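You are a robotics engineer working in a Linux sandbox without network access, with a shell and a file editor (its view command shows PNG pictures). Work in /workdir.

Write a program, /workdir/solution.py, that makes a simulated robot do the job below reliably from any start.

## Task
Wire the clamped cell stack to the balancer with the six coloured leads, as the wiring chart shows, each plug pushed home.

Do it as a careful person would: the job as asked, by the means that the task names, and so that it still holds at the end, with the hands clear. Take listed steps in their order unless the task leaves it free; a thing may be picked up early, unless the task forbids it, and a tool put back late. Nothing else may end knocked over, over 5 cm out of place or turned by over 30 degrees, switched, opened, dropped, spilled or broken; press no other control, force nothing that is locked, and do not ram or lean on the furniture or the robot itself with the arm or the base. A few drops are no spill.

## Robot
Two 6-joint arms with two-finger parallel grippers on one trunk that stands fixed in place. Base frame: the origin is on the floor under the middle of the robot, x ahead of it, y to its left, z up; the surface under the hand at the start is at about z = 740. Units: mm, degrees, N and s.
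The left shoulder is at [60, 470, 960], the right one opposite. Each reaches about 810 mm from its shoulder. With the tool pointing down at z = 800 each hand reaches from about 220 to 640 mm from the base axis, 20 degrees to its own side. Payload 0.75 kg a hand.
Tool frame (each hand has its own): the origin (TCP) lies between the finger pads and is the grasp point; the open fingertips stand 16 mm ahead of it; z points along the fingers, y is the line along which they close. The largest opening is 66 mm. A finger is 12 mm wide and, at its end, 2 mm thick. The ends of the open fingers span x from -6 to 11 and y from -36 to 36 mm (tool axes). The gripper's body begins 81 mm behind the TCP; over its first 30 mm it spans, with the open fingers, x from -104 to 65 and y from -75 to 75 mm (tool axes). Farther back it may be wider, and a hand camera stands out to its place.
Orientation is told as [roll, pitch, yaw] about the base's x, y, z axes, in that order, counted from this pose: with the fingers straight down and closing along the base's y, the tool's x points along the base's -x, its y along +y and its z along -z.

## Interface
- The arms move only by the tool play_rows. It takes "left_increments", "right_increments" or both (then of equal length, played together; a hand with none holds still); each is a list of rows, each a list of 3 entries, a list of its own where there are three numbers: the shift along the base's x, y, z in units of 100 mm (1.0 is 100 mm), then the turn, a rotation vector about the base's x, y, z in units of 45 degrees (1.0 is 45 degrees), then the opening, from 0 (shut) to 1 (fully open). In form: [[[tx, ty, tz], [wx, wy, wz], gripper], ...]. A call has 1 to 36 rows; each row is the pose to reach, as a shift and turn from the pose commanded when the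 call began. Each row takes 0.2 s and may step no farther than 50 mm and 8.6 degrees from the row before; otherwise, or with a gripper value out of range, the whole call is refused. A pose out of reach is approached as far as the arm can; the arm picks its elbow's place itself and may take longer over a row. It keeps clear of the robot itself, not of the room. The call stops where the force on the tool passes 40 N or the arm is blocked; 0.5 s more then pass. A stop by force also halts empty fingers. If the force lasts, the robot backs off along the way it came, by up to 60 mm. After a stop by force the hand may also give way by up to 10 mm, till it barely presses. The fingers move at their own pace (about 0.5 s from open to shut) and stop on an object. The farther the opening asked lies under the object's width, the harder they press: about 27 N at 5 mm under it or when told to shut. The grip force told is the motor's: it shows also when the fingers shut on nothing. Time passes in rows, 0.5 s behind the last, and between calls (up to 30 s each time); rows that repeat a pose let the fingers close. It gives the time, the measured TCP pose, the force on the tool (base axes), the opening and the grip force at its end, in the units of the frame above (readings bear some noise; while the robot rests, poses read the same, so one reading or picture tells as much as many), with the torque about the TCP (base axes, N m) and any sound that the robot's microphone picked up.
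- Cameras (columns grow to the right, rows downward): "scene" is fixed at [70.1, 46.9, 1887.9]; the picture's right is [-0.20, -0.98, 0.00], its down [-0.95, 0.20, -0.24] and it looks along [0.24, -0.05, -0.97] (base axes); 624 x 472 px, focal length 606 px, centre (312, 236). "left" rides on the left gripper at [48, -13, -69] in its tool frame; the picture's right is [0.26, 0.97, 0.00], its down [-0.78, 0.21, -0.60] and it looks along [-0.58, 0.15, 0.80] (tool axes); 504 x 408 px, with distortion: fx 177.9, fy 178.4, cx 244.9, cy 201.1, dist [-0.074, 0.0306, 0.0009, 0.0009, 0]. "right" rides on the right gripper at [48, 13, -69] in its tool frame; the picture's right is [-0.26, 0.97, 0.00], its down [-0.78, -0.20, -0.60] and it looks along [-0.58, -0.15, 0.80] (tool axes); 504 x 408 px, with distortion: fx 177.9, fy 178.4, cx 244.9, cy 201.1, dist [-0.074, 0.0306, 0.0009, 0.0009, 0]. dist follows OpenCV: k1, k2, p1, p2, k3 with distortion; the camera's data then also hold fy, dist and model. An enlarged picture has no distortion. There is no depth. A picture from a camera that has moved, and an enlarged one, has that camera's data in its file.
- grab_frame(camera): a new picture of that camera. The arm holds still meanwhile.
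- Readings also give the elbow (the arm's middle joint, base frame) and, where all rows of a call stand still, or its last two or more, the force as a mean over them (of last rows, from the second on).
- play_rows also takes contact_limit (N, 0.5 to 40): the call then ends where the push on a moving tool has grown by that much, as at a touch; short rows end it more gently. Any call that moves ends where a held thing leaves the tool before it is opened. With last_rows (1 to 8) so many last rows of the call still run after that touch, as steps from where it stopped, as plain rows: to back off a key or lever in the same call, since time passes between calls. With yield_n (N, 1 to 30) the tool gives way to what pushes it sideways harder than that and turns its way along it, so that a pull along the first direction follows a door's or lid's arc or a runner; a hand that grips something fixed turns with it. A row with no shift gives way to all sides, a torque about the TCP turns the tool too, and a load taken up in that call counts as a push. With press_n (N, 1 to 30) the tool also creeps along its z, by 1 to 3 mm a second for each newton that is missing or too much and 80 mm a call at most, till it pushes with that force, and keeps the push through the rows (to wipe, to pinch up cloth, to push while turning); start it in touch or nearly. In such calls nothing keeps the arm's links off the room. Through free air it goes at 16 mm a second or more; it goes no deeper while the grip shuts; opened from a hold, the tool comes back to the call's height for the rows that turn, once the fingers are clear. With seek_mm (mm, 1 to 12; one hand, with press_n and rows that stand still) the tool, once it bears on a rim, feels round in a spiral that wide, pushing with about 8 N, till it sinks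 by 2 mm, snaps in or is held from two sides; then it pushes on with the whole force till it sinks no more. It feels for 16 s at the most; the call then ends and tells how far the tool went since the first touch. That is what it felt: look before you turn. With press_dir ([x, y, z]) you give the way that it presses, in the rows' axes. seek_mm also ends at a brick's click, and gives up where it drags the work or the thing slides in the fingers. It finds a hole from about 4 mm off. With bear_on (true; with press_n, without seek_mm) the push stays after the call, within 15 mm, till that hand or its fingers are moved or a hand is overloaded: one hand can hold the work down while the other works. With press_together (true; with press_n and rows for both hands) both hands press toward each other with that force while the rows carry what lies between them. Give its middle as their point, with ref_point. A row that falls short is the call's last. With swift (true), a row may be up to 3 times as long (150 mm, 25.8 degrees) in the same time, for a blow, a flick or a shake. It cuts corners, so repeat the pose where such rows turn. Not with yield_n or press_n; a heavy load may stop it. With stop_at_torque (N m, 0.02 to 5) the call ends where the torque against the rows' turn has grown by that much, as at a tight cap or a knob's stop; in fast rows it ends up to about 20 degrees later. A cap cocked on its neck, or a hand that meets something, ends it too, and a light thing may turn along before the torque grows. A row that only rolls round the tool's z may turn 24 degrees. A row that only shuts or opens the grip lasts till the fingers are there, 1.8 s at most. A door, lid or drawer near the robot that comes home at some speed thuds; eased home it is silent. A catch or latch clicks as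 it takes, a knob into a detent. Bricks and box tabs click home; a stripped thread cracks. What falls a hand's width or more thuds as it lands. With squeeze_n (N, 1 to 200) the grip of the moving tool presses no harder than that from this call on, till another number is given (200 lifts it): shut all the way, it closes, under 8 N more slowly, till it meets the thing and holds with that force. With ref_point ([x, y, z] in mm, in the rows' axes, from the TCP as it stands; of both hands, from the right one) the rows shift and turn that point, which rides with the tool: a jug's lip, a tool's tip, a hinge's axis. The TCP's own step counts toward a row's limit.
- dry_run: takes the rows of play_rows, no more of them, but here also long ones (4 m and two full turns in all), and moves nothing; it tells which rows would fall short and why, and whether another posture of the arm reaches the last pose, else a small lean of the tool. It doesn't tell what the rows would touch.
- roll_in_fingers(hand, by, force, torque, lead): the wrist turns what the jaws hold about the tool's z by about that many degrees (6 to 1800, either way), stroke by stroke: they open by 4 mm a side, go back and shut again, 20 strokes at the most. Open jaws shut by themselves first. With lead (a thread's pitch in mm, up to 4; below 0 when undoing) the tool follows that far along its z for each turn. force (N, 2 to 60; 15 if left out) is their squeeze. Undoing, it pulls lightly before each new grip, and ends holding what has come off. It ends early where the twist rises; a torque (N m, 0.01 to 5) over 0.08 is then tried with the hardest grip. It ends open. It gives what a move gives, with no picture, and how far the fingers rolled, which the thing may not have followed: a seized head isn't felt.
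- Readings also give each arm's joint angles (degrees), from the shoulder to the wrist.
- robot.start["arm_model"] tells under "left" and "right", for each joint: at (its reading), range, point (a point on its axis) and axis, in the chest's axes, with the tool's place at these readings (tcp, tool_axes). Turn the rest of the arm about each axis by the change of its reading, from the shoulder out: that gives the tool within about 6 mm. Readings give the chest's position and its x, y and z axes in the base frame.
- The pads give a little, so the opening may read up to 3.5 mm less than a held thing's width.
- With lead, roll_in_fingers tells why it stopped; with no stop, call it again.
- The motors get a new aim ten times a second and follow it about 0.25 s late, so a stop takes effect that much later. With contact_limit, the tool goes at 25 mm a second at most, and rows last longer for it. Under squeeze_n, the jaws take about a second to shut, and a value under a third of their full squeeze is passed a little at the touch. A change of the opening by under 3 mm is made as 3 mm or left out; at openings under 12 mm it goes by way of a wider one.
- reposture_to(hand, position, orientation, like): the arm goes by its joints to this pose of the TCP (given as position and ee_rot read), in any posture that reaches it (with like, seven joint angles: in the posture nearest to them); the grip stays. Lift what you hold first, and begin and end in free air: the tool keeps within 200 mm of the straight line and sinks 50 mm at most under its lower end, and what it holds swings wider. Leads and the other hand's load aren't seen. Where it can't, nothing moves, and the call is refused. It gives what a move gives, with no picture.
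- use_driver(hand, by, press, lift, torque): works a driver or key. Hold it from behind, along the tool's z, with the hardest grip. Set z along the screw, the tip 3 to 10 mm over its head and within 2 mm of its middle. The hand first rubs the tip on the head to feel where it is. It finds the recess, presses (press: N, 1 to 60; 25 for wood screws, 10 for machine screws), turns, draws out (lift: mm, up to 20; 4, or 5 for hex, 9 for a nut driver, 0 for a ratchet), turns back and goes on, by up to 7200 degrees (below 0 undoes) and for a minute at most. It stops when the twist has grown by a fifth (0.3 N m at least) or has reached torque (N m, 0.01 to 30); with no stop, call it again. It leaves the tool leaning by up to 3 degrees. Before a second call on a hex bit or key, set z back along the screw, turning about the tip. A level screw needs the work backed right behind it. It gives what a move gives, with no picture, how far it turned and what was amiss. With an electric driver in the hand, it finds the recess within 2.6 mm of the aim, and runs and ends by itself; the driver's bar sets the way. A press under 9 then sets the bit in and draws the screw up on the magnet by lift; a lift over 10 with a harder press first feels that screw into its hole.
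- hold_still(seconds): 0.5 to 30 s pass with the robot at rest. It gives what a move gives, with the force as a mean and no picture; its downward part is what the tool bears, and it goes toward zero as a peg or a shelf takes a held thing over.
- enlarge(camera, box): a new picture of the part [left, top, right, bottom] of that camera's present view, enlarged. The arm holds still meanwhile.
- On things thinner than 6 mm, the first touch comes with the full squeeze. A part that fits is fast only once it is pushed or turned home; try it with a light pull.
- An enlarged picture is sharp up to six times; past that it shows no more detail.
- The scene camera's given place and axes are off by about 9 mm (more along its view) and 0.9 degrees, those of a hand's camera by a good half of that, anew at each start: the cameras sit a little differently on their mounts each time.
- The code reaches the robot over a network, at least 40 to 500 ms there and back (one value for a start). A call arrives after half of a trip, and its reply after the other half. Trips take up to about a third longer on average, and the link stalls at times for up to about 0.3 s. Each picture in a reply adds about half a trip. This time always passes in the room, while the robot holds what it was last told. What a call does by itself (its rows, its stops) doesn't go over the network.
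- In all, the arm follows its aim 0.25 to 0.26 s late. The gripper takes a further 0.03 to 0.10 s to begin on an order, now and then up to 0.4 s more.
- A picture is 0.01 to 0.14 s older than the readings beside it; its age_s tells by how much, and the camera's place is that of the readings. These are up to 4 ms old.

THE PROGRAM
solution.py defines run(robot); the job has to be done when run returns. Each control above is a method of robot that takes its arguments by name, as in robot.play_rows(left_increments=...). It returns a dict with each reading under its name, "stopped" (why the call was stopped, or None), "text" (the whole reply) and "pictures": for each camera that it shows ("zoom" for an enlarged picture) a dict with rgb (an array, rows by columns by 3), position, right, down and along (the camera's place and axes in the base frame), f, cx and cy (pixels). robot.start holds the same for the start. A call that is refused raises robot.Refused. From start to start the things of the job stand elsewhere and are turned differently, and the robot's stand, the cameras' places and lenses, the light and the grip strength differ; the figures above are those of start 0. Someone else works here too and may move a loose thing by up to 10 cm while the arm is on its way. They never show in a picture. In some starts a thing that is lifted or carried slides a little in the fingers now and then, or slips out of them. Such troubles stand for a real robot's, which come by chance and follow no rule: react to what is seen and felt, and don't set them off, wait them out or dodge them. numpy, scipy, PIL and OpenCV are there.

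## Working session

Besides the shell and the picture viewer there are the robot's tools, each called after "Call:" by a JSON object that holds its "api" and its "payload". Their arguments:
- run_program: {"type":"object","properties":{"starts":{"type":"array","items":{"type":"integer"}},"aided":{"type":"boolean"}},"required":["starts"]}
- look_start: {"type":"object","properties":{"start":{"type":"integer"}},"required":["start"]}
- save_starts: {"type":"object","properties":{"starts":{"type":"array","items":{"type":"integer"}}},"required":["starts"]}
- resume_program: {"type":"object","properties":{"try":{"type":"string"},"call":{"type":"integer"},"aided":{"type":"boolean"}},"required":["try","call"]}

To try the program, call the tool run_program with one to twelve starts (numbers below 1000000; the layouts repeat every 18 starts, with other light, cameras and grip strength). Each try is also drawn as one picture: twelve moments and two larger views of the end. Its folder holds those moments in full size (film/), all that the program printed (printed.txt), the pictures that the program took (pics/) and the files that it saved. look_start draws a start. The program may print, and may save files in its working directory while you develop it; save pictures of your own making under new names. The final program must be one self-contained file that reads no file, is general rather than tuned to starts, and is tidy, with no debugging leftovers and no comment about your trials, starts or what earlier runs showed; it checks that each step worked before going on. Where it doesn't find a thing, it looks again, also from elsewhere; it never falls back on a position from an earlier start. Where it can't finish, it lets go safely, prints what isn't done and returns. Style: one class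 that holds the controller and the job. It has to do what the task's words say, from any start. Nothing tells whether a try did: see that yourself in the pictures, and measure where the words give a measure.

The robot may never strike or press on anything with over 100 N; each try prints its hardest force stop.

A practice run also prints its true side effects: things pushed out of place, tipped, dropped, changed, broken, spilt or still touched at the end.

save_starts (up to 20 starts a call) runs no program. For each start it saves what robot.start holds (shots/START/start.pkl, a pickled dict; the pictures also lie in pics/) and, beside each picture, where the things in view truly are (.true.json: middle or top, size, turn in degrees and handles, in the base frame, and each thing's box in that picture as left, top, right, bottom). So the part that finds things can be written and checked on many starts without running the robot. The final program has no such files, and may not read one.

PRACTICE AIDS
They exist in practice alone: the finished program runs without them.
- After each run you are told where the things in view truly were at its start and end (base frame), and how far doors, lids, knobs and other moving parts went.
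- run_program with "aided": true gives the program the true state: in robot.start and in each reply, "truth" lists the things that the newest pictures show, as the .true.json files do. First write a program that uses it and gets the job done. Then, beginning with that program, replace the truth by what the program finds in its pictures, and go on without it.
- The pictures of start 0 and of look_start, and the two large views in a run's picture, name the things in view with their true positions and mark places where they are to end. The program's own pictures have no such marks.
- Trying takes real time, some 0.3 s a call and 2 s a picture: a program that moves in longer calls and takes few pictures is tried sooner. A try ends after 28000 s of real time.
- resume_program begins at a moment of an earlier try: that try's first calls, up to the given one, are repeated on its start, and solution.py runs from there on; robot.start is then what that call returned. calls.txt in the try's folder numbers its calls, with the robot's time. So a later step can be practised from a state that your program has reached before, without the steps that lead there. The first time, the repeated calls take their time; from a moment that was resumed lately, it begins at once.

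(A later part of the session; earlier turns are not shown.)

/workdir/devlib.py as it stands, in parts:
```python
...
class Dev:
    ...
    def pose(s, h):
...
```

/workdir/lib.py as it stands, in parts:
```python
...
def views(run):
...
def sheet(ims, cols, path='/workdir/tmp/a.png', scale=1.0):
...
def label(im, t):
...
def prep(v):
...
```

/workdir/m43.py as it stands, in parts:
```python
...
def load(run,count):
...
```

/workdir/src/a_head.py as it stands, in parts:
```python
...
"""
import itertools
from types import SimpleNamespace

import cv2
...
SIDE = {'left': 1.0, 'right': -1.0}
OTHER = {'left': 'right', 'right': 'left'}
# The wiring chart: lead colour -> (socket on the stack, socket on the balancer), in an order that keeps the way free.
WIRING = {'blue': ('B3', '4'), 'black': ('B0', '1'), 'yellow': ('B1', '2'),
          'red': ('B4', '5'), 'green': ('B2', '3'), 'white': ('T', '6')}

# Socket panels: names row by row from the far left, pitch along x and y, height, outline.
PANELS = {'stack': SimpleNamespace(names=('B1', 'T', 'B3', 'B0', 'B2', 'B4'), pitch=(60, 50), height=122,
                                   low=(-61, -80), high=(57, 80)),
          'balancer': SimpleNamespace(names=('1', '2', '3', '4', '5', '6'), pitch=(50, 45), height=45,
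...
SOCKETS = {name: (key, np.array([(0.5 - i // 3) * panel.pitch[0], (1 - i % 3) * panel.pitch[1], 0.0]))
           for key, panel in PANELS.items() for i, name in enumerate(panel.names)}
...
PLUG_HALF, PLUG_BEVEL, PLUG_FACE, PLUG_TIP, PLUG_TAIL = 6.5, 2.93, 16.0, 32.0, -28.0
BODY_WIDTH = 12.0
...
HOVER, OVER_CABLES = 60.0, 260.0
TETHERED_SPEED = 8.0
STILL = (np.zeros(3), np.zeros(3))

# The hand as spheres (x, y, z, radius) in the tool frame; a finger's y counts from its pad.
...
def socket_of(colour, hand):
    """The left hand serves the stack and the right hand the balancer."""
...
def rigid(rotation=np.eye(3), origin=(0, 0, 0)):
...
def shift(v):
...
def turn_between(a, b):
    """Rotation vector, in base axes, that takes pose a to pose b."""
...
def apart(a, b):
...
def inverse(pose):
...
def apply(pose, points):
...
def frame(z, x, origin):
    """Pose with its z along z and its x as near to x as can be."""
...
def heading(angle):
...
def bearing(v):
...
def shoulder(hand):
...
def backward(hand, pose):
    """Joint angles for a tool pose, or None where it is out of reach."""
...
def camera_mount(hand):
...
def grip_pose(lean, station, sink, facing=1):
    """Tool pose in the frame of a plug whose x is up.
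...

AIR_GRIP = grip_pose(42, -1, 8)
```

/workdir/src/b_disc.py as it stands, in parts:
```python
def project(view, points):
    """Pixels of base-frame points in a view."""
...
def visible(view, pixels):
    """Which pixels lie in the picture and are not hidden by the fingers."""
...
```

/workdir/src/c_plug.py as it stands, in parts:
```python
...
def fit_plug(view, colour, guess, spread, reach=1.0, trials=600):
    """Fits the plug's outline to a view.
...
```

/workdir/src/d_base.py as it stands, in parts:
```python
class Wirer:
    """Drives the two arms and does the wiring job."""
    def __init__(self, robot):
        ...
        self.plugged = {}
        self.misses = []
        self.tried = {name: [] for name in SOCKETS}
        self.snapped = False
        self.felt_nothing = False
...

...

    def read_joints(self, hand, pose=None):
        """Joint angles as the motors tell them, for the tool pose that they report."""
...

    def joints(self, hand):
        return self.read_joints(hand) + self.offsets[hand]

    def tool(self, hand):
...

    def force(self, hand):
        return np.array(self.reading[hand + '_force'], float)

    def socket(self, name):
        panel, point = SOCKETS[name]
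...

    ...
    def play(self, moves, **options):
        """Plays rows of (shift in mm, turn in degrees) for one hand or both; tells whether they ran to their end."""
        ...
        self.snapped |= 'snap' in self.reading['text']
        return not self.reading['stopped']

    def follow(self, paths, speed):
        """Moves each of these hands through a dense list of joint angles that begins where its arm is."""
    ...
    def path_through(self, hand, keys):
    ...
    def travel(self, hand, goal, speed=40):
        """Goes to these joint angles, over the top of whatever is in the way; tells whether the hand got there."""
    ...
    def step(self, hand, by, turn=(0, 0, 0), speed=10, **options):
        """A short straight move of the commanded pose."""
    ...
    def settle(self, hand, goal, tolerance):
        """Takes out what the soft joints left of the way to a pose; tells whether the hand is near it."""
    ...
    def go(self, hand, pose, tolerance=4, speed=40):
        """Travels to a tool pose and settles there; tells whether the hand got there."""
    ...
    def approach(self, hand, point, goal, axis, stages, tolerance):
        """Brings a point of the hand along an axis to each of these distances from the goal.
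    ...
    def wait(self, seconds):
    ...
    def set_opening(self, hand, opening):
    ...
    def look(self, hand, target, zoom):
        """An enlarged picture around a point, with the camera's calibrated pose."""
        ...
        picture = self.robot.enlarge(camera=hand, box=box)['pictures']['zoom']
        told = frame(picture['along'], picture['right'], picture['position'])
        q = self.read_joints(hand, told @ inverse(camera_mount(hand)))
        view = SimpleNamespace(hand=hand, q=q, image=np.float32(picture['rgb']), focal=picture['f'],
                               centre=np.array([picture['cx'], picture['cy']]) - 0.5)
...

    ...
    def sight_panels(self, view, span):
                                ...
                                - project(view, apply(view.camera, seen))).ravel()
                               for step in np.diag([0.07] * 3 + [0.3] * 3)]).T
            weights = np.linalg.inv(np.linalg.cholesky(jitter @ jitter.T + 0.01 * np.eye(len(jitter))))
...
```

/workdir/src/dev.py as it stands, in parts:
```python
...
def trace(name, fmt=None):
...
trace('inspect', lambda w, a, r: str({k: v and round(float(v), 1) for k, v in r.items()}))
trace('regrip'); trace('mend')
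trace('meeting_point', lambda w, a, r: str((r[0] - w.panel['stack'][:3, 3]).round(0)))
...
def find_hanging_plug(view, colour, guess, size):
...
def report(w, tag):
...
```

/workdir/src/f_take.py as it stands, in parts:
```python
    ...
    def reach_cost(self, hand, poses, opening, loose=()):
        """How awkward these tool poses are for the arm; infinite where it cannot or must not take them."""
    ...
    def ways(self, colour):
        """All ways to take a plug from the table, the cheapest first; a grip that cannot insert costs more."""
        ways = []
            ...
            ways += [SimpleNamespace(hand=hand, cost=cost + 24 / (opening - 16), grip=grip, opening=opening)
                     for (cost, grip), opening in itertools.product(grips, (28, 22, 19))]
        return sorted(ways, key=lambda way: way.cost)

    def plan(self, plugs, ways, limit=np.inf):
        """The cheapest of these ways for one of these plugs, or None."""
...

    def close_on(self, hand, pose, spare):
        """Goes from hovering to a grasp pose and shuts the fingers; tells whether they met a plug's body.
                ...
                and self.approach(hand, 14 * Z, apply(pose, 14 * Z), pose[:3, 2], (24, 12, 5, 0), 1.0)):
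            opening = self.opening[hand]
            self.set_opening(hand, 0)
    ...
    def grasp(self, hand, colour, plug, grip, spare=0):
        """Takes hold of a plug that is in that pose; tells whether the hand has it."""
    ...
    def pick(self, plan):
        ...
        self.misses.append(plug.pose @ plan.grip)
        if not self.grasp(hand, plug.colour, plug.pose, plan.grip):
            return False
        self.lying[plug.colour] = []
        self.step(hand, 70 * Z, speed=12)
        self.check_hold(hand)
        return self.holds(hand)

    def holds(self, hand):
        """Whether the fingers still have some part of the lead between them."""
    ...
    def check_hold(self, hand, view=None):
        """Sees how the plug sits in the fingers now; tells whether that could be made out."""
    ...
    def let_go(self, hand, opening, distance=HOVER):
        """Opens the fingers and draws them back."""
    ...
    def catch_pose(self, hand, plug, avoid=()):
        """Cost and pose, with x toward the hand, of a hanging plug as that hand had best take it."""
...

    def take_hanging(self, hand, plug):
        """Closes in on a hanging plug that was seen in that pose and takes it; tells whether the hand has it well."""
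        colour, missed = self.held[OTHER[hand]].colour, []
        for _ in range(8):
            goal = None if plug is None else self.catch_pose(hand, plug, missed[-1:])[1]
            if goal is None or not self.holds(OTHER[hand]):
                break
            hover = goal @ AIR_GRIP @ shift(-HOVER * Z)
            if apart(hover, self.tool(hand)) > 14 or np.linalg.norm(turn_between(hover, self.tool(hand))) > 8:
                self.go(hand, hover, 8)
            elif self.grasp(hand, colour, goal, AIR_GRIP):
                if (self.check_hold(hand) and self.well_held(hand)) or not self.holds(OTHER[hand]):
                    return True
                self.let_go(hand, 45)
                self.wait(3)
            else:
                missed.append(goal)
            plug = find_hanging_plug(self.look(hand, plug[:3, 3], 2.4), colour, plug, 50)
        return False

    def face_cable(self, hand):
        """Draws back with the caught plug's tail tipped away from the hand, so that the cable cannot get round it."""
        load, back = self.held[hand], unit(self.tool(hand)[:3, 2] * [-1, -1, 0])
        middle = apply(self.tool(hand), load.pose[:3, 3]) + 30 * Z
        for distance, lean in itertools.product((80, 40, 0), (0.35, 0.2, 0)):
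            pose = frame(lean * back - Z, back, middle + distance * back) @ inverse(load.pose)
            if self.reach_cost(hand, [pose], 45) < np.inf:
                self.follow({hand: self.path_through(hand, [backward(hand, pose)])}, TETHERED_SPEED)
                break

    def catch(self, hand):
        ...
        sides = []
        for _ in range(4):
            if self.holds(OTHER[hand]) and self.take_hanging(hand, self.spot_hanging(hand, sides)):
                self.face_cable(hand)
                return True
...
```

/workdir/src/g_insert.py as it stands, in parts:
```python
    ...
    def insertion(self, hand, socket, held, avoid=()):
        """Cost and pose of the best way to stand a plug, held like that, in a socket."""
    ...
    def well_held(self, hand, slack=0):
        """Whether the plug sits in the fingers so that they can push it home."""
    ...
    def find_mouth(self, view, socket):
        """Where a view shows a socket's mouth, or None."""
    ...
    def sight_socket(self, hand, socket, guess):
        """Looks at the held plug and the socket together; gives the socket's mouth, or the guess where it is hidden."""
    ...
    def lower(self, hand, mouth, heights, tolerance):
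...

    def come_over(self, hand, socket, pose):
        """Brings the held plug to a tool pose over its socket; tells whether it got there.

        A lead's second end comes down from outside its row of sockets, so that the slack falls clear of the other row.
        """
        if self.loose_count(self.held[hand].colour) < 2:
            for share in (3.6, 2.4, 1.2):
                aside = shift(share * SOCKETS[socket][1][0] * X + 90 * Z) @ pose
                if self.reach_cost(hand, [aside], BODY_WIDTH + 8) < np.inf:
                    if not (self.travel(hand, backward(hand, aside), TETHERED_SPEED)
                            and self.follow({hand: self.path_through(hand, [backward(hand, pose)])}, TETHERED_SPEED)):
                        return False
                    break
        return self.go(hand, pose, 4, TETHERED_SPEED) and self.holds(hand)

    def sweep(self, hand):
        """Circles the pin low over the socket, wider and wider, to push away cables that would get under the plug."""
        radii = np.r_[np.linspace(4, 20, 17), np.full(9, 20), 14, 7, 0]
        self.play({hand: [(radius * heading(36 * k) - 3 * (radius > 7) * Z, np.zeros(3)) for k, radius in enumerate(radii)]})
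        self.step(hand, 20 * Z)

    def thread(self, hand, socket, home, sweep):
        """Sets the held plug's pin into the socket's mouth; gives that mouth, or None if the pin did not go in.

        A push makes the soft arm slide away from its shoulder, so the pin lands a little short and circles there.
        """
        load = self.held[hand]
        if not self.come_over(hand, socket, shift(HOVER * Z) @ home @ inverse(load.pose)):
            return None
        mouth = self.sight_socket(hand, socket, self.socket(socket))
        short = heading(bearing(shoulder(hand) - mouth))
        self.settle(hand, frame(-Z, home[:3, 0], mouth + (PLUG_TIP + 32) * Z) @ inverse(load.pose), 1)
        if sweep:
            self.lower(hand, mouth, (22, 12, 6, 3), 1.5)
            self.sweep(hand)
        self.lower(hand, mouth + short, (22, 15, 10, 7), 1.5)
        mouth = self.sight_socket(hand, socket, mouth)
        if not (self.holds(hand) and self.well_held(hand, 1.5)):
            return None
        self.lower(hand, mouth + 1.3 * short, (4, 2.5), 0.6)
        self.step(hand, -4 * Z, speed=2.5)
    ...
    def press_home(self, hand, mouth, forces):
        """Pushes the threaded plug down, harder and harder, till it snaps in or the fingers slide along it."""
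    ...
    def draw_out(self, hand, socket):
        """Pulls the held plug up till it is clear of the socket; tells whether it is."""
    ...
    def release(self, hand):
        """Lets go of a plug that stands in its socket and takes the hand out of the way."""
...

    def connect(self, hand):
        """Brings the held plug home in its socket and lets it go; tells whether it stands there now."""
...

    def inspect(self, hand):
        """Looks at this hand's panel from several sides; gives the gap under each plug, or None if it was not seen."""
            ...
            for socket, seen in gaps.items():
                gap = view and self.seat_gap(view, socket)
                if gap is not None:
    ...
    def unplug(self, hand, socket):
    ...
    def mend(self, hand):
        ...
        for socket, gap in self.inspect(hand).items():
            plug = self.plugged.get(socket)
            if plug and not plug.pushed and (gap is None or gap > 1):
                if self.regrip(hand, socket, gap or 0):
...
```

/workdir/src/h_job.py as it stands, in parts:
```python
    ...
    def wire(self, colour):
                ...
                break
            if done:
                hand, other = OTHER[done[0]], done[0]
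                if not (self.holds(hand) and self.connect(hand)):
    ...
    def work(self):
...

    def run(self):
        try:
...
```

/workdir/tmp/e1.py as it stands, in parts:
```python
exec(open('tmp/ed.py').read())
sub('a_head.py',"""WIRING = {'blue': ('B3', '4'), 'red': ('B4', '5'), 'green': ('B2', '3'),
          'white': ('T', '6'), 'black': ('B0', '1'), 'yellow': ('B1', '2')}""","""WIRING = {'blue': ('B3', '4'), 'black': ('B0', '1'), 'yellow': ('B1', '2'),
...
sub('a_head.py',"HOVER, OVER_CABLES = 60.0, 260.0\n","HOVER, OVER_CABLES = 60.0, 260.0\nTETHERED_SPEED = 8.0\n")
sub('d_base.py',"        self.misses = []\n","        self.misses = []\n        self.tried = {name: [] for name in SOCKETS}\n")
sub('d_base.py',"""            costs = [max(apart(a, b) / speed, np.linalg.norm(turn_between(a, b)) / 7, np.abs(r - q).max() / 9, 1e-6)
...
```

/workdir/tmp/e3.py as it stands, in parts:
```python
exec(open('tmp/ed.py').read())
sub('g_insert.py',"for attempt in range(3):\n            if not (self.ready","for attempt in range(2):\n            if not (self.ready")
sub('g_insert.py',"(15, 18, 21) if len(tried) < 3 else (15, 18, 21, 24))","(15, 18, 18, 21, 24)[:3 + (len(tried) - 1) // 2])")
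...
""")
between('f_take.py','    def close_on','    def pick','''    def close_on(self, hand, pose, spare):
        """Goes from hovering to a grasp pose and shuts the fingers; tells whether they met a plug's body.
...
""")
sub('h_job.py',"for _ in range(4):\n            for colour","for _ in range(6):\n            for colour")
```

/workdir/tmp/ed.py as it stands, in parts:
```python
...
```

View /workdir/tmp/a.png

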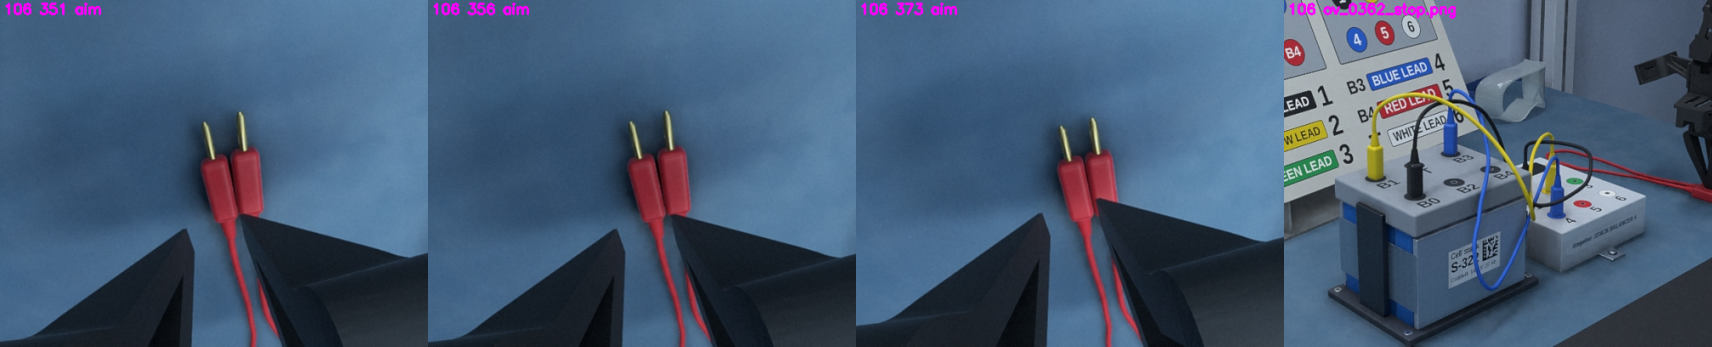

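```bash
cd /workdir; cat > m44.py <<'E'
# top-ish views from the inspection of a run
from m34 import *
import re
ims=[]
for d in sorted(glob.glob('runs/%s_*'%sys.argv[1]), key=lambda d:int(d.split('start')[1])):
    f=sorted(glob.glob(d+'/ov_*_%s.png'%sys.argv[2]))
    if f:
        im=cv2.imread(f[0])[...,::-1]; h,w=im.shape[:2]
        ims.append(label(cv2.resize(im[h//8:h-h//8,w//6:w-w//6],(420,354),interpolation=cv2.INTER_CUBIC),d.split('_')[1]))
sheet(ims,4)
E
python3 m44.py 039 white; grep -h "aim\[" runs/039_*/out.txt runs/033_*/out.txt | grep -o " c[0-9]* " | tr -d ' c' | sort -n | awk '{a[int($1/10)*10]++} END {for (k in a) print k, a[k]}' | sort -n | tr '\n' ';'; grep -h -A2 "aim\[.* c\([6-9][0-9]\|1[0-9][0-9]\) " runs/039_start10[0-79]/out.txt runs/033_*/out.txt | grep "aim\|close_on" | cut -c1-110 | head -40
```

```text
0 2;10 97;20 9;30 23;40 34;50 34;60 11;70 6;80 5;90 5;100 4;110 1;120 2;140 2;150 1;[353-356] aim[] -> * c101 right op19 lean0 st-3 at [ -55. -428. -116.] az-174 lit147
[370-376] aim[] -> * c128 right op19 lean0 st3 at [ -56. -428. -116.] az-174 lit208
[1886-1889] aim[] -> * c61 left op28 lean40 st3 at [ -61.  363. -114.] az167 lit135
[1932-1936] aim[] -> * c60 left op28 lean-40 st3 at [ -49.  300. -112.] az-60 lit55
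[1936-1944] close_on['left'] -> False op 27.6 miss [  6.6   4.9 -63. ]
[2146-2149] aim[] -> * c78 left op28 lean40 st-4 at [ -97.  388. -113.] az162 lit98
[2149-2157] close_on['left'] -> False op 27.6 miss [  3.2   3.9 -56.1]
[2453-2457] aim[] -> * c152 left op19 lean-25 st-5 at [  10.  202. -116.] az-159 lit188
[2633-2637] aim[] -> * c70 left op19 lean-40 st3 at [ -50.  317. -113.] az-158 lit98
[2637-2643] close_on['left'] -> True op 12.0 miss [0.5 1.2 1. ]
[2735-2739] aim[] -> * c77 left op28 lean25 st5 at [ -32.  122. -113.] az-84 lit157
[2739-2747] close_on['left'] -> False op 27.8 miss [  3.6   1.3 -49.6]
[2761-2765] aim[] -> * c95 left op28 lean-25 st3 at [ -18.  172. -113.] az173 lit137
[2765-2771] close_on['left'] -> True op 12.0 miss [ 0.6  0.5 -0.2]
[2855-2858] aim[] -> * c101 left op22 lean0 st5 at [  -4.  189. -112.] az155 lit201
[2858-2864] close_on['left'] -> True op 12.0 miss [-1.1 -1.3 -0.2]
[2945-2949] aim[] -> * c93 left op19 lean25 st-3 at [ -56.  327. -110.] az-179 lit177
[2949-2955] close_on['left'] -> True op 12.0 miss [ 0.5 -0.   0.3]
[3040-3047] aim[] -> * c118 left op19 lean-40 st11 at [ -52.  328. -108.] az179 lit186
[3047-3053] close_on['left'] -> True op 12.0 miss [ 1.1 -0.4  0.4]
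[3309-3311] aim[] -> * c65 left op28 lean44 st0 at [-148.  324. -116.] az156 lit122
[3311-3318] close_on['left'] -> True op 12.0 miss [ 0.1 -0.2  1.7]
[3415-3417] aim[] -> * c67 left op22 lean-25 st-12 at [ -14.  320. -117.] az-100 lit154
[3417-3423] close_on['left'] -> True op 12.0 miss [ 0.7  0.2 -0.2]
[3486-3490] aim[] -> * c74 left op28 lean-40 st11 at [ -37.  176. -114.] az104 lit73
[3490-3498] close_on['left'] -> False op 27.8 miss [  0.3  -0.6 -52.7]
[3498-3501] aim[] -> * c94 left op28 lean-25 st11 at [ -38.  177. -113.] az106 lit70
[3501-3509] close_on['left'] -> False op 28.1 miss [  4.2  -0.7 -51.8]
[3521-3531] aim[] -> * c123 left op19 lean0 st-5 at [ -39.  176. -112.] az106 lit72
[3531-3539] close_on['left'] -> False op 18.7 miss [ -6.5   6.7 -45.2]
[3539-3542] aim[] -> * c143 left op28 lean-25 st-20 at [   8.  192. -110.] az-155 lit150
[3542-3554] close_on['left'] -> True op 12.0 miss [ 0.6 -0.6  1.8]
[3621-3624] aim[] -> * c89 left op19 lean0 st-5 at [ -12.  165. -112.] az137 lit89
[3624-3631] close_on['left'] -> True op 12.0 miss [-0.2 -0.3  0.4]
[3713-3721] aim[] -> * c94 left op28 lean40 st3 at [   1.  173. -113.] az-147 lit157
[3721-3729] close_on['left'] -> True op 12.2 miss [0.7 0.3 0.9]
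[3961-3964] aim[] -> * c91 left op22 lean25 st20 at [ -60.  362. -114.] az51 lit118
[3964-3971] close_on['left'] -> True op 12.0 miss [-0.4 -0.9  1. ]
[4121-4125] aim[] -> * c69 left op28 lean25 st20 at [   4.  288. -113.] az-172 lit119
[4125-4133] close_on['left'] -> True op 12.0 miss [-0.7  0.1 -0.7]
```

View /workdir/tmp/a.png

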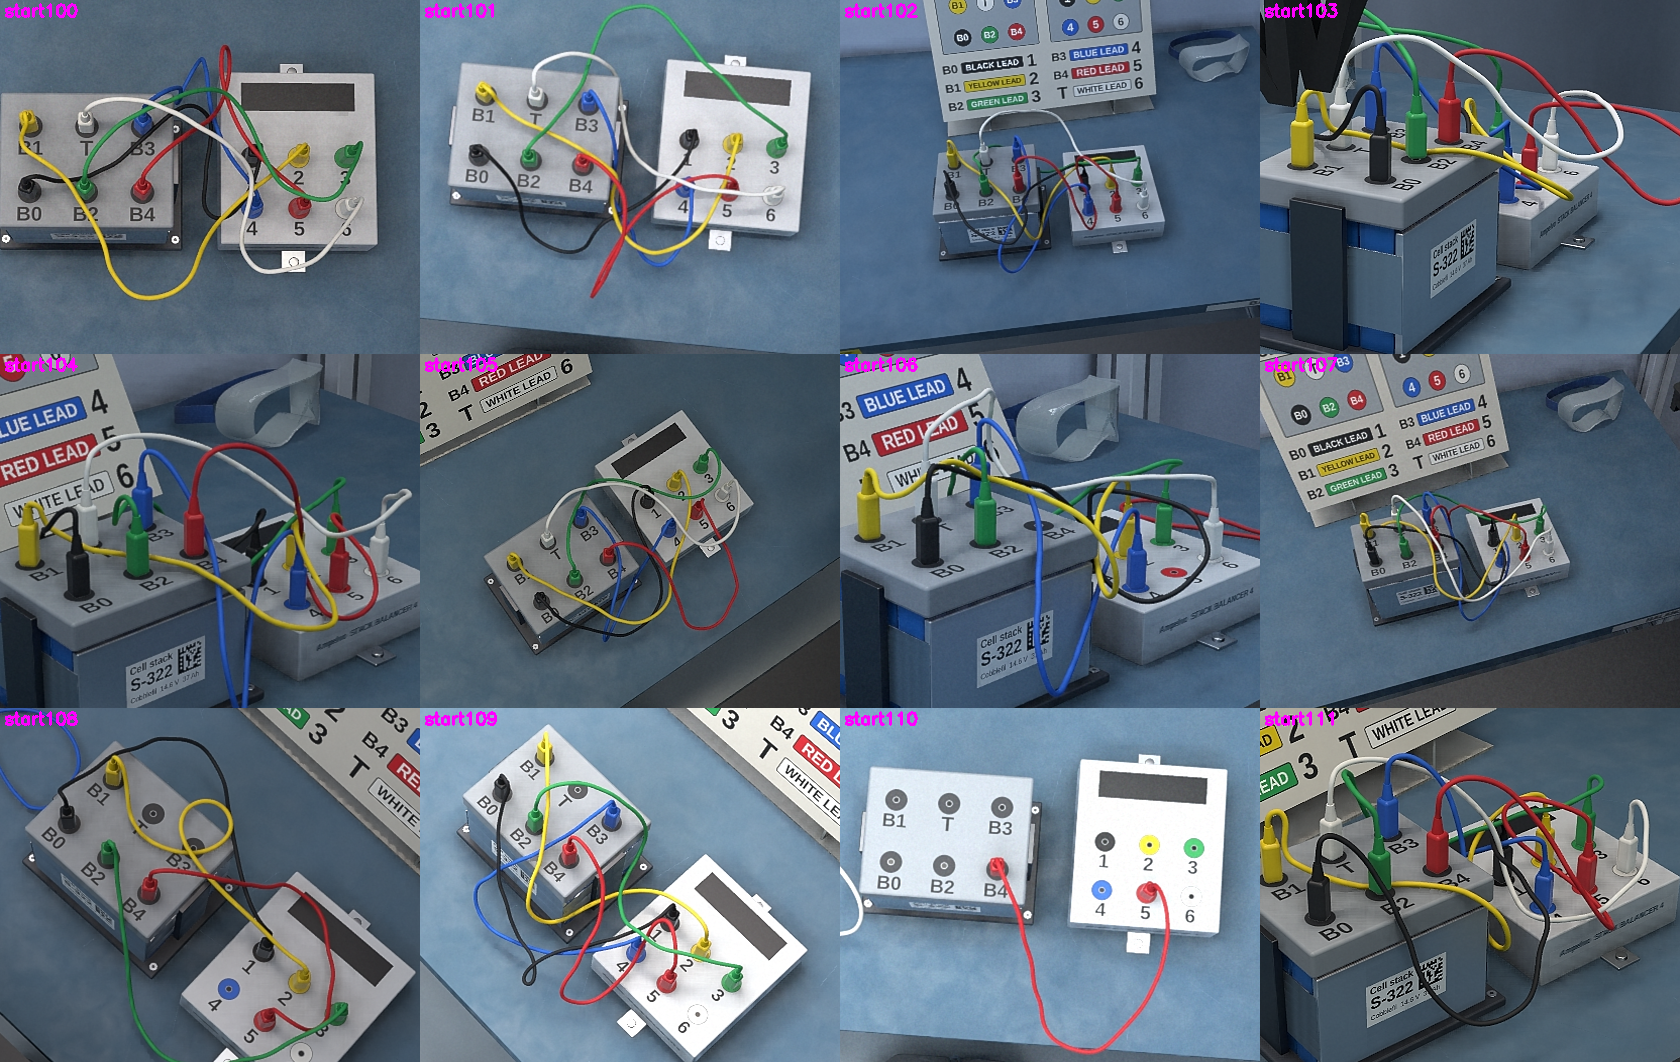

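```bash
cd /workdir; python3 m44.py 033 black
```

```text
(no output)
```

View /workdir/tmp/a.png

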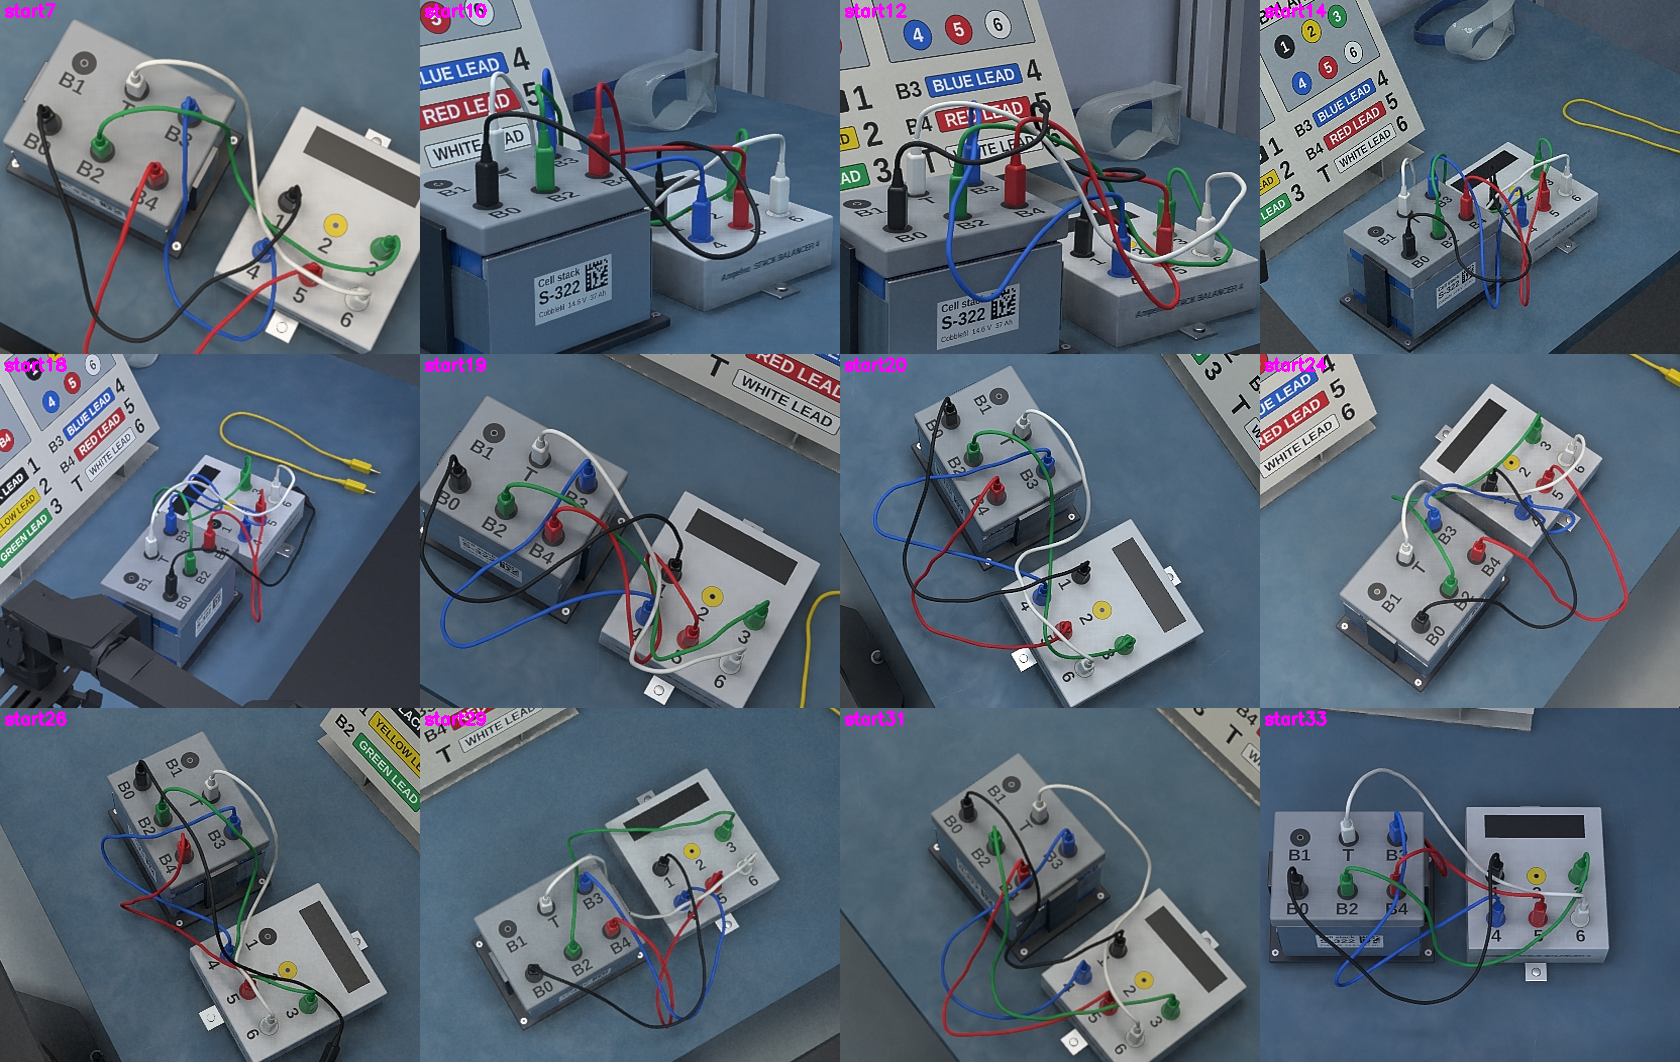

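```bash
cd /workdir; cat > tmp/e40.py <<'E'
exec(open('tmp/ed.py').read())
# head
sub('a_head.py','import itertools\nfrom types','import itertools\nimport re\nfrom types')
between('a_head.py','WIRING = {','\n\n# Socket panels',"""WIRING = {'red': ('B4', '5'), 'blue': ('B3', '4'), 'black': ('B0', '1'),
          'green': ('B2', '3'), 'white': ('T', '6'), 'yellow': ('B1', '2')}""")
sub('a_head.py',"TETHERED_SPEED = 8.0\n","TETHERED_SPEED = 8.0\nTIME_LIMIT, HARD_STOP = 3300.0, 70.0\n")
sub('a_head.py',"grip_pose(42, -1, 8)","grip_pose(42, -1, 10)")
# base
between('d_base.py','    def read_joints','    def joints(','''    def read_joints(self, hand):
        """Joint angles as the motors tell them, for the tool pose that they report."""
        told = np.delete(np.array(self.reading[hand + '_joint angles'], float), 2)
        turn = Rotation.from_euler('xyz', self.reading[hand + '_ee_rot'], degrees=True).as_matrix()
        q = backward(hand, rigid(turn @ np.diag([-1.0, 1, -1]), self.reading[hand + '_position']))
        return q if q is not None and np.abs(q - told).max() < 3 else told

''')
between('d_base.py','    def force(','    def socket(','''    def check_time(self):
        if self.reading['time_s'] - self.robot.start['time_s'] > TIME_LIMIT:
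            raise RuntimeError('the job takes too long')

''')
sub('d_base.py',"""        told = frame(picture['along'], picture['right'], picture['position'])
        q = self.read_joints(hand, told @ inverse(camera_mount(hand)))
        view = SimpleNamespace(hand=hand, q=q, image""","""        view = SimpleNamespace(hand=hand, q=self.read_joints(hand), image""")
sub('d_base.py',"np.diag([0.07] * 3 + [0.3] * 3)","np.diag([0.1] * 3 + [0.35] * 3)")
sub('d_base.py',"""        return not self.reading['stopped']
""","""        if any(float(force) > HARD_STOP for force in re.findall(r'(\\d[\\d.]*) N', self.reading['stopped'] or '')):
            raise RuntimeError('an arm is caught on something')
        return not self.reading['stopped']
""")
sub('d_base.py',"        self.misses = []\n","        self.misses = []\n        self.misjudged = {(hand, colour): np.zeros(3) for hand in SIDE for colour in WIRING}\n")
# take
sub('f_take.py','''        """All ways to take a plug from the table, the cheapest first; a grip that cannot insert costs more."""''',
'''        """All ways to set about a plug on the table, the cheapest first.

        A grip that cannot insert costs more. The last resort is to straddle the pin, so as to make room.
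        """''')
sub('f_take.py',"""itertools.product(grips, (28, 22, 19))]
""","""itertools.product(grips, (28, 22, 19))]
            ways += [SimpleNamespace(hand=hand, cost=68 + lean / 5, grip=grip_pose(-lean * facing, 31, 4.5, facing), opening=9)
                     for lean, facing in itertools.product((1, 25), (1, -1))]
""")
between('f_take.py','    def close_on','            opening = self.opening[hand]','''    def descend(self, hand, pose):
        """Goes from hovering to a grasp pose; tells whether the way was free."""
        return (self.settle(hand, pose @ shift(-(HOVER - 12) * Z), 2)
                and self.approach(hand, 14 * Z, apply(pose, 14 * Z), pose[:3, 2], (24, 12, 5, 0), 1.0))

    def make_room(self, hand, pose):
        """Opens the fingers wide around a plug's pin, so that they push aside what lies against the plug."""
        if self.descend(hand, pose):
            self.set_opening(hand, 56)
        self.step(hand, -HOVER * pose[:3, 2], speed=15)

    def close_on(self, hand, pose, spare):
        """Shuts the fingers at a grasp pose; tells whether they met a plug's body and at most spare besides."""
        if self.descend(hand, pose):
''')
sub('f_take.py',"""        if not self.grasp(hand, plug.colour, plug.pose, plan.grip):
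            return False
        self.lying[plug.colour] = []
        self.step(hand, 70 * Z, speed=12)
        self.check_hold(hand)
""","""        if plan.opening < BODY_WIDTH:
            self.make_room(hand, plug.pose @ plan.grip)
            self.lying[plug.colour] = []
        elif self.grasp(hand, plug.colour, plug.pose, plan.grip):
            self.lying[plug.colour] = []
            self.step(hand, 70 * Z, speed=12)
            self.check_hold(hand)
""")
between('f_take.py','    def take_hanging','    def face_cable','''    def take_hanging(self, hand, plug):
        """Closes in on a hanging plug that was seen in that pose and takes it; tells whether the hand has it well.

        Where the plug comes to sit in the fingers tells how its distance was misjudged, for the next grasp.
        """
        colour, missed = self.held[OTHER[hand]].colour, []
        error = self.misjudged[hand, colour]
        for _ in range(8):
            goal = None if plug is None else self.catch_pose(hand, plug, missed[-1:])[1]
            if goal is None or not self.holds(OTHER[hand]):
                break
            goal = goal @ shift(error)
            hover = goal @ AIR_GRIP @ shift(-HOVER * Z)
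            if apart(hover, self.tool(hand)) > 14 or np.linalg.norm(turn_between(hover, self.tool(hand))) > 8:
                self.go(hand, hover, 8)
            elif self.grasp(hand, colour, goal, AIR_GRIP):
                seen = self.check_hold(hand)
                if seen:
                    error[:] = np.clip(error + (AIR_GRIP @ self.held[hand].pose)[:3, 3] * [0.6, 0, 0.6], -10, 10)
                if (seen and self.well_held(hand, -1)) or not self.holds(OTHER[hand]):
                    return True
                self.let_go(hand, 45)
                self.wait(3)
            else:
                missed.append(goal)
            plug = find_hanging_plug(self.look(hand, plug[:3, 3], 2.4), colour, plug, 50)
        return False

''')
sub('f_take.py',"""        for _ in range(4):
            if self.holds(OTHER[hand]) and self.take""","""        for _ in range(4):
            self.check_time()
            if self.holds(OTHER[hand]) and self.take""")
# insert
between('g_insert.py','    def come_over','        mouth = self.sight_socket(hand, socket, mouth)\n        if not (self.holds','''    def come_over(self, hand, socket, pose):
        """Brings the held plug to a tool pose over its socket; tells whether it got there.

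        To the balancer's near row it comes from the near side, so that the slack falls clear of the other row.
        """
        if hand == 'right' and SOCKETS[socket][1][0] < 0:
            for distance in (90, 60, 30):
                aside = shift((-distance, 0, 90)) @ pose
                if self.reach_cost(hand, [aside], BODY_WIDTH + 8) < np.inf:
                    if not (self.travel(hand, backward(hand, aside), TETHERED_SPEED)
                            and self.follow({hand: self.path_through(hand, [backward(hand, pose)])}, TETHERED_SPEED)):
                        return False
                    break
        return self.go(hand, pose, 4, TETHERED_SPEED) and self.holds(hand)

    def align(self, hand, socket, home, guess, heights):
        """Stands the held plug upright over its socket and lowers its tip through these heights; gives the mouth."""
        mouth = self.sight_socket(hand, socket, guess)
        self.settle(hand, frame(-Z, home[:3, 0], mouth + (PLUG_TIP + heights[0]) * Z) @ inverse(self.held[hand].pose), 1)
        self.lower(hand, mouth + heading(bearing(shoulder(hand) - mouth)), heights[1:], 1.5)
        return mouth

    def sweep(self, hand, home):
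        """Circles the pin low over the socket, wider and wider, to push away cables that would get under the plug.

        It ends on a stroke toward the hand, so that a pin that drags leaves the plug tipped the harmless way.
        """
        radii = np.minimum(np.arange(5, 36), 24)
        angles = bearing(home[:3, 0]) + 30 * (np.arange(len(radii)) - len(radii) + 1)
        places = [radius * heading(angle) - (6 if radius > 8 else 4) * Z for radius, angle in zip(radii, angles)]
        places += [places[-1], places[-1] + 12 * Z, places[-1] / 2 + 10 * Z, 7 * Z]
        self.play({hand: [(place, np.zeros(3)) for place in places]})
        return self.holds(hand)

    def thread(self, hand, socket, home, sweep):
        """Sets the held plug's pin into the socket's mouth; gives that mouth, or None if the pin did not go in.

        A push makes the soft arm slide away from its shoulder, so the pin lands a little short and circles there.
        """
        if not self.come_over(hand, socket, shift(HOVER * Z) @ home @ inverse(self.held[hand].pose)):
            return None
        mouth = self.align(hand, socket, home, self.socket(socket), (32, 22, 15, 10, 7))
        if sweep and self.sweep(hand, home):
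            mouth = self.align(hand, socket, home, mouth, (16, 11, 7))
        if not self.holds(hand):
            return None
        short = heading(bearing(shoulder(hand) - mouth))
''')
sub('g_insert.py',"        if not (self.holds(hand) and self.well_held(hand, 1.5)):","        if not self.well_held(hand, 1.5):")
between('g_insert.py','    def connect','    def inspect','''    def stays_home(self, hand, socket, plug, tolerance):
        """Opens the fingers and sees whether the plug that snapped in sits home; if not, they shut again."""
        self.set_opening(hand, 22)
        gap = self.seat_gap(self.look(hand, self.socket(socket) + PLUG_FACE * Z, 2.7), socket, plug)
        if gap is None or gap < tolerance:
            return True
        self.set_opening(hand, 0)
        return False

    def connect(self, hand):
        """Brings the held plug home in its socket and lets it go; tells whether it stands there now.

        Further attempts first sweep cables from the socket, and every second one comes from a new side.
        """
        colour = self.held[hand].colour
        socket = socket_of(colour, hand)
        tried = self.tried[socket]
        for attempt in range(3):
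            if not (self.ready(hand, 1) if attempt else self.well_held(hand, 1)):
                break
            home = self.insertion(hand, socket, self.held[hand].pose, tried[1::2][-1:])[1]
            plug, self.snapped = SimpleNamespace(colour=colour, pose=home, pushed=False), False
            mouth = self.thread(hand, socket, home, sweep=bool(tried))
            tried.append(home)
            if mouth is not None:
                self.press_home(hand, mouth, (15, 18, 18, 21, 24)[:3 + (len(tried) - 1) // 2])
            seated = self.snapped and self.stays_home(hand, socket, plug, 1.3 + 0.15 * len(tried))
            if not seated and (self.draw_out(hand, socket) or mouth is None):
                self.step(hand, HOVER * Z, speed=TETHERED_SPEED)
                continue
            self.plugged[socket] = plug
            self.release(hand)
            if seated or not self.unplug(hand, socket):
                return True
        return False

    # ---- checking and mending ----

    def seat_gap(self, view, socket, plug):
        """How far a view shows a plug above its seat, or None where it does not show it."""
        mouth = self.find_mouth(view, socket)
        if mouth is None:
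            return None
        fits = [fit_plug(view, plug.colour, rigid(plug.pose[:3, :3], mouth + (PLUG_FACE + gap) * Z), (1, 1, 6, 0.2, 0.2, 3))
                for gap in (0, 5, 10)]
        fit = max(fits, key=lambda fit: fit.body * fit.match)
        gap = fit.pose[2, 3] - PLUG_FACE - mouth[2]
        return gap if fit.body > 0.38 and fit.match > 0.6 and -2.5 < gap < 14 else None

''')
sub('g_insert.py',"view and self.seat_gap(view, socket)","view and self.seat_gap(view, socket, self.plugged[socket])")
sub('g_insert.py',"""            plug = self.plugged.get(socket)
""","""            self.check_time()
            plug = self.plugged.get(socket)
""")
sub('h_job.py',"""                break
            if done:""","""                break
            self.check_time()
            if done:""")
between('h_job.py','    def run(self)',None,'''    def give_up(self):
        """Lays down what the hands hold or, where an arm cannot move, only opens them."""
        try:
            self.empty_hands()
        except (RuntimeError, self.robot.Refused):
            self.robot.play_rows(**{hand + '_increments': [[[0, 0, 0], [0, 0, 0], 1]] for hand in SIDE})

    def run(self):
        try:
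            if self.work():
                print('All six leads are wired as the chart shows and were seen to sit home.')
                return
        except (RuntimeError, self.robot.Refused) as error:
            print('Stopped:', error)
            self.give_up()
        print('Not done:', ', '.join(name for name in SOCKETS if name not in self.plugged) or 'a plug may not be home')
''')
E
python3 tmp/e40.py && grep -n "self.force(" src/*.py; cat src/x10.py; python3 -c "
import pickle,glob
d=pickle.load(open(glob.glob('shots/*/start.pkl')[0],'rb')); print(d.keys())"
```

```text
_wire = Wirer.wire
def wire(w, c):
    n = w.robot.n; _wire(w, c)
    if w.robot.n > n: overview(w, c); P('DONE', c, w.robot.n, 't', w.reading['time_s'], [s for s in WIRING[c] if s in w.plugged])
Wirer.wire = wire
def main(robot):
    w = Spy.w = Wirer(Spy(robot)); w.scene = robot.start['pictures']['scene']
    w.run(); overview(w, 'end')
dict_keys(['stopped', 'text', 'time_s', 'left_position', 'left_ee_rot', 'left_force', 'left_torque', 'left_opening', 'left_gripper_force', 'left_joint angles', 'left_elbow', 'right_position', 'right_ee_rot', 'right_force', 'right_torque', 'right_opening', 'right_gripper_force', 'right_joint angles', 'right_elbow', 'chest position', 'chest axes', 'pictures', 'arm_model'])
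```

```bash
cd /workdir; python3 - <<'E'
exec(open('tmp/ed.py').read())
sub('f_take.py',"self.well_held(hand, -1)","self.well_held(hand)")
sub('g_insert.py',"seated = self.snapped and self.stays_home","seated = mouth is not None and self.snapped and self.stays_home")
sub('dev.py',"trace('regrip'); trace('mend')","""trace('regrip'); trace('mend'); trace('make_room'); trace('stays_home', lambda w, a, r: 'gap %s' % GAP[0])
GAP = [None]; _sg = Wirer.seat_gap
def seat_gap(w, view, s, plug):
    r = _sg(w, view, s, plug); GAP[0] = r and round(float(r), 1); return r
Wirer.seat_gap = seat_gap
TIME_LIMIT = 2300""")
E
cat > m45.py <<'E'
from m34 import *
import collections
R=collections.defaultdict(list); ims=[]
for run in sys.argv[1:]:
    with open('runs/%s/views.pkl'%run,'rb') as f:
        for i in range(170):
            try: d=pickle.load(f)
            except EOFError: break
            if 'sight_socket' not in d['tag']: continue
            v=SimpleNamespace(**d); v.rgb=v.image; v.image=np.float32(v.image)
            v.free=np.unpackbits(v.free)[:v.image.shape[0]*v.image.shape[1]].reshape(v.image.shape[:2])>0
            w=prep(v)
            for s,p in w.plugged.items():
                pts=w.socket(s)+np.array([[0,0,0],[0,0,30],[11,0,0],[-11,0,0],[0,11,0],[0,-11,0]])
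                dist=np.linalg.norm(w.socket(s)-v.camera[:3,3])
                if dist<170 and visible(v,project(v,pts)).all():
                    g=w.seat_gap(v,s,p); R[p.colour].append(None if g is None else round(float(g),1))
for k,v in R.items(): print(k,v)
E
(python3 m45.py 039_start100 039_start102 039_start111 033_start7 033_start10 033_start12 > tmp/o1.txt & python3 m45.py 039_start101 039_start104 039_start106 033_start19 033_start31 033_start33 > tmp/o2.txt; wait); cat tmp/o1.txt tmp/o2.txt
```

```text
black [None, None, None, -0.6, None, None, -0.3, -0.2, None, -0.4, -0.6, 0.2, -0.1, None, None, -0.2, None, None, None, None]
blue [None, None, None, None, -0.1, None, None, None, -0.4, 0.0, -0.1, 0.1, -0.0, -0.1, None, -0.2, -0.1, None]
red [0.1, -0.2, -2.3, 0.4, -0.3, None, None, 0.1, -0.4, -0.2, 0.0, None, -0.1, -0.0, None, -0.6, -0.3]
yellow [None, 0.1, None, -0.2, -0.1, None, 0.1, None]
green [None, -0.1, None, 0.2, -0.2]
white [None, -0.0]
blue [None, -0.0, -0.2, -0.1, -0.2, -0.1, None, None, -0.0, None, None, -0.5, -0.4, None, -0.2, None, 0.4, None, 0.6, 3.3, None, -0.0, None, 0.0, None, 0.2, 0.2, 0.3, 0.3, 0.2, 0.2, 0.3, 0.3, 0.1, 0.4, 0.3, -0.2, -0.1, None, -0.2]
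black [None, 0.0, -1.7, None, None, -0.3, None, None, None, None, -0.4, -0.3]
yellow [-0.0, None, None, 0.0, 0.1, None, -0.1, -0.8, -1.2, -0.0]
red [-0.3, -0.0, -0.0, -0.5, None, -0.1, 0.3, None, -0.0, -0.4, None, None, None, -0.1]
green [-0.4, -0.3, -0.1, -0.3, 0.1]
white [None, -0.1, None, None, None, 0.2, None, None]
```

```bash
cd /workdir; cat > m46.py <<'E'
from m34 import *
ims=[]
for run in sys.argv[1:]:
    with open('runs/%s/views.pkl'%run,'rb') as f:
        for i in range(170):
            try: d=pickle.load(f)
            except EOFError: break
            if 'sight_socket' not in d['tag']: continue
            v=SimpleNamespace(**d); v.rgb=v.image; v.image=np.float32(v.image)
            v.free=np.unpackbits(v.free)[:v.image.shape[0]*v.image.shape[1]].reshape(v.image.shape[:2])>0
            w=prep(v)
            for s,p in w.plugged.items():
                pts=w.socket(s)+np.array([[0,0,0],[0,0,30],[11,0,0],[-11,0,0],[0,11,0],[0,-11,0]])
                dist=np.linalg.norm(w.socket(s)-v.camera[:3,3])
                if dist<170 and visible(v,project(v,pts)).all() and w.seat_gap(v,s,p) is None:
                    m=w.find_mouth(v,s); t='nomouth'
                    if m is not None:
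                        fit=max([fit_plug(v,p.colour,rigid(p.pose[:3,:3],m+(PLUG_FACE+g)*Z),(1,1,6,.2,.2,3)) for g in (0,5,10)],key=lambda f:f.body*f.match); t='b%.2f m%.2f'%(fit.body,fit.match)
                    c=project(v,w.socket(s)+12*Z); im=cv2.getRectSubPix(v.rgb,(180,180),tuple(map(float,c)))
                    ims.append(label(im,t))
sheet(ims[:40],8)
E
python3 m46.py 039_start100 039_start102 039_start111 033_start7 033_start10
```

```text
(no output)
```

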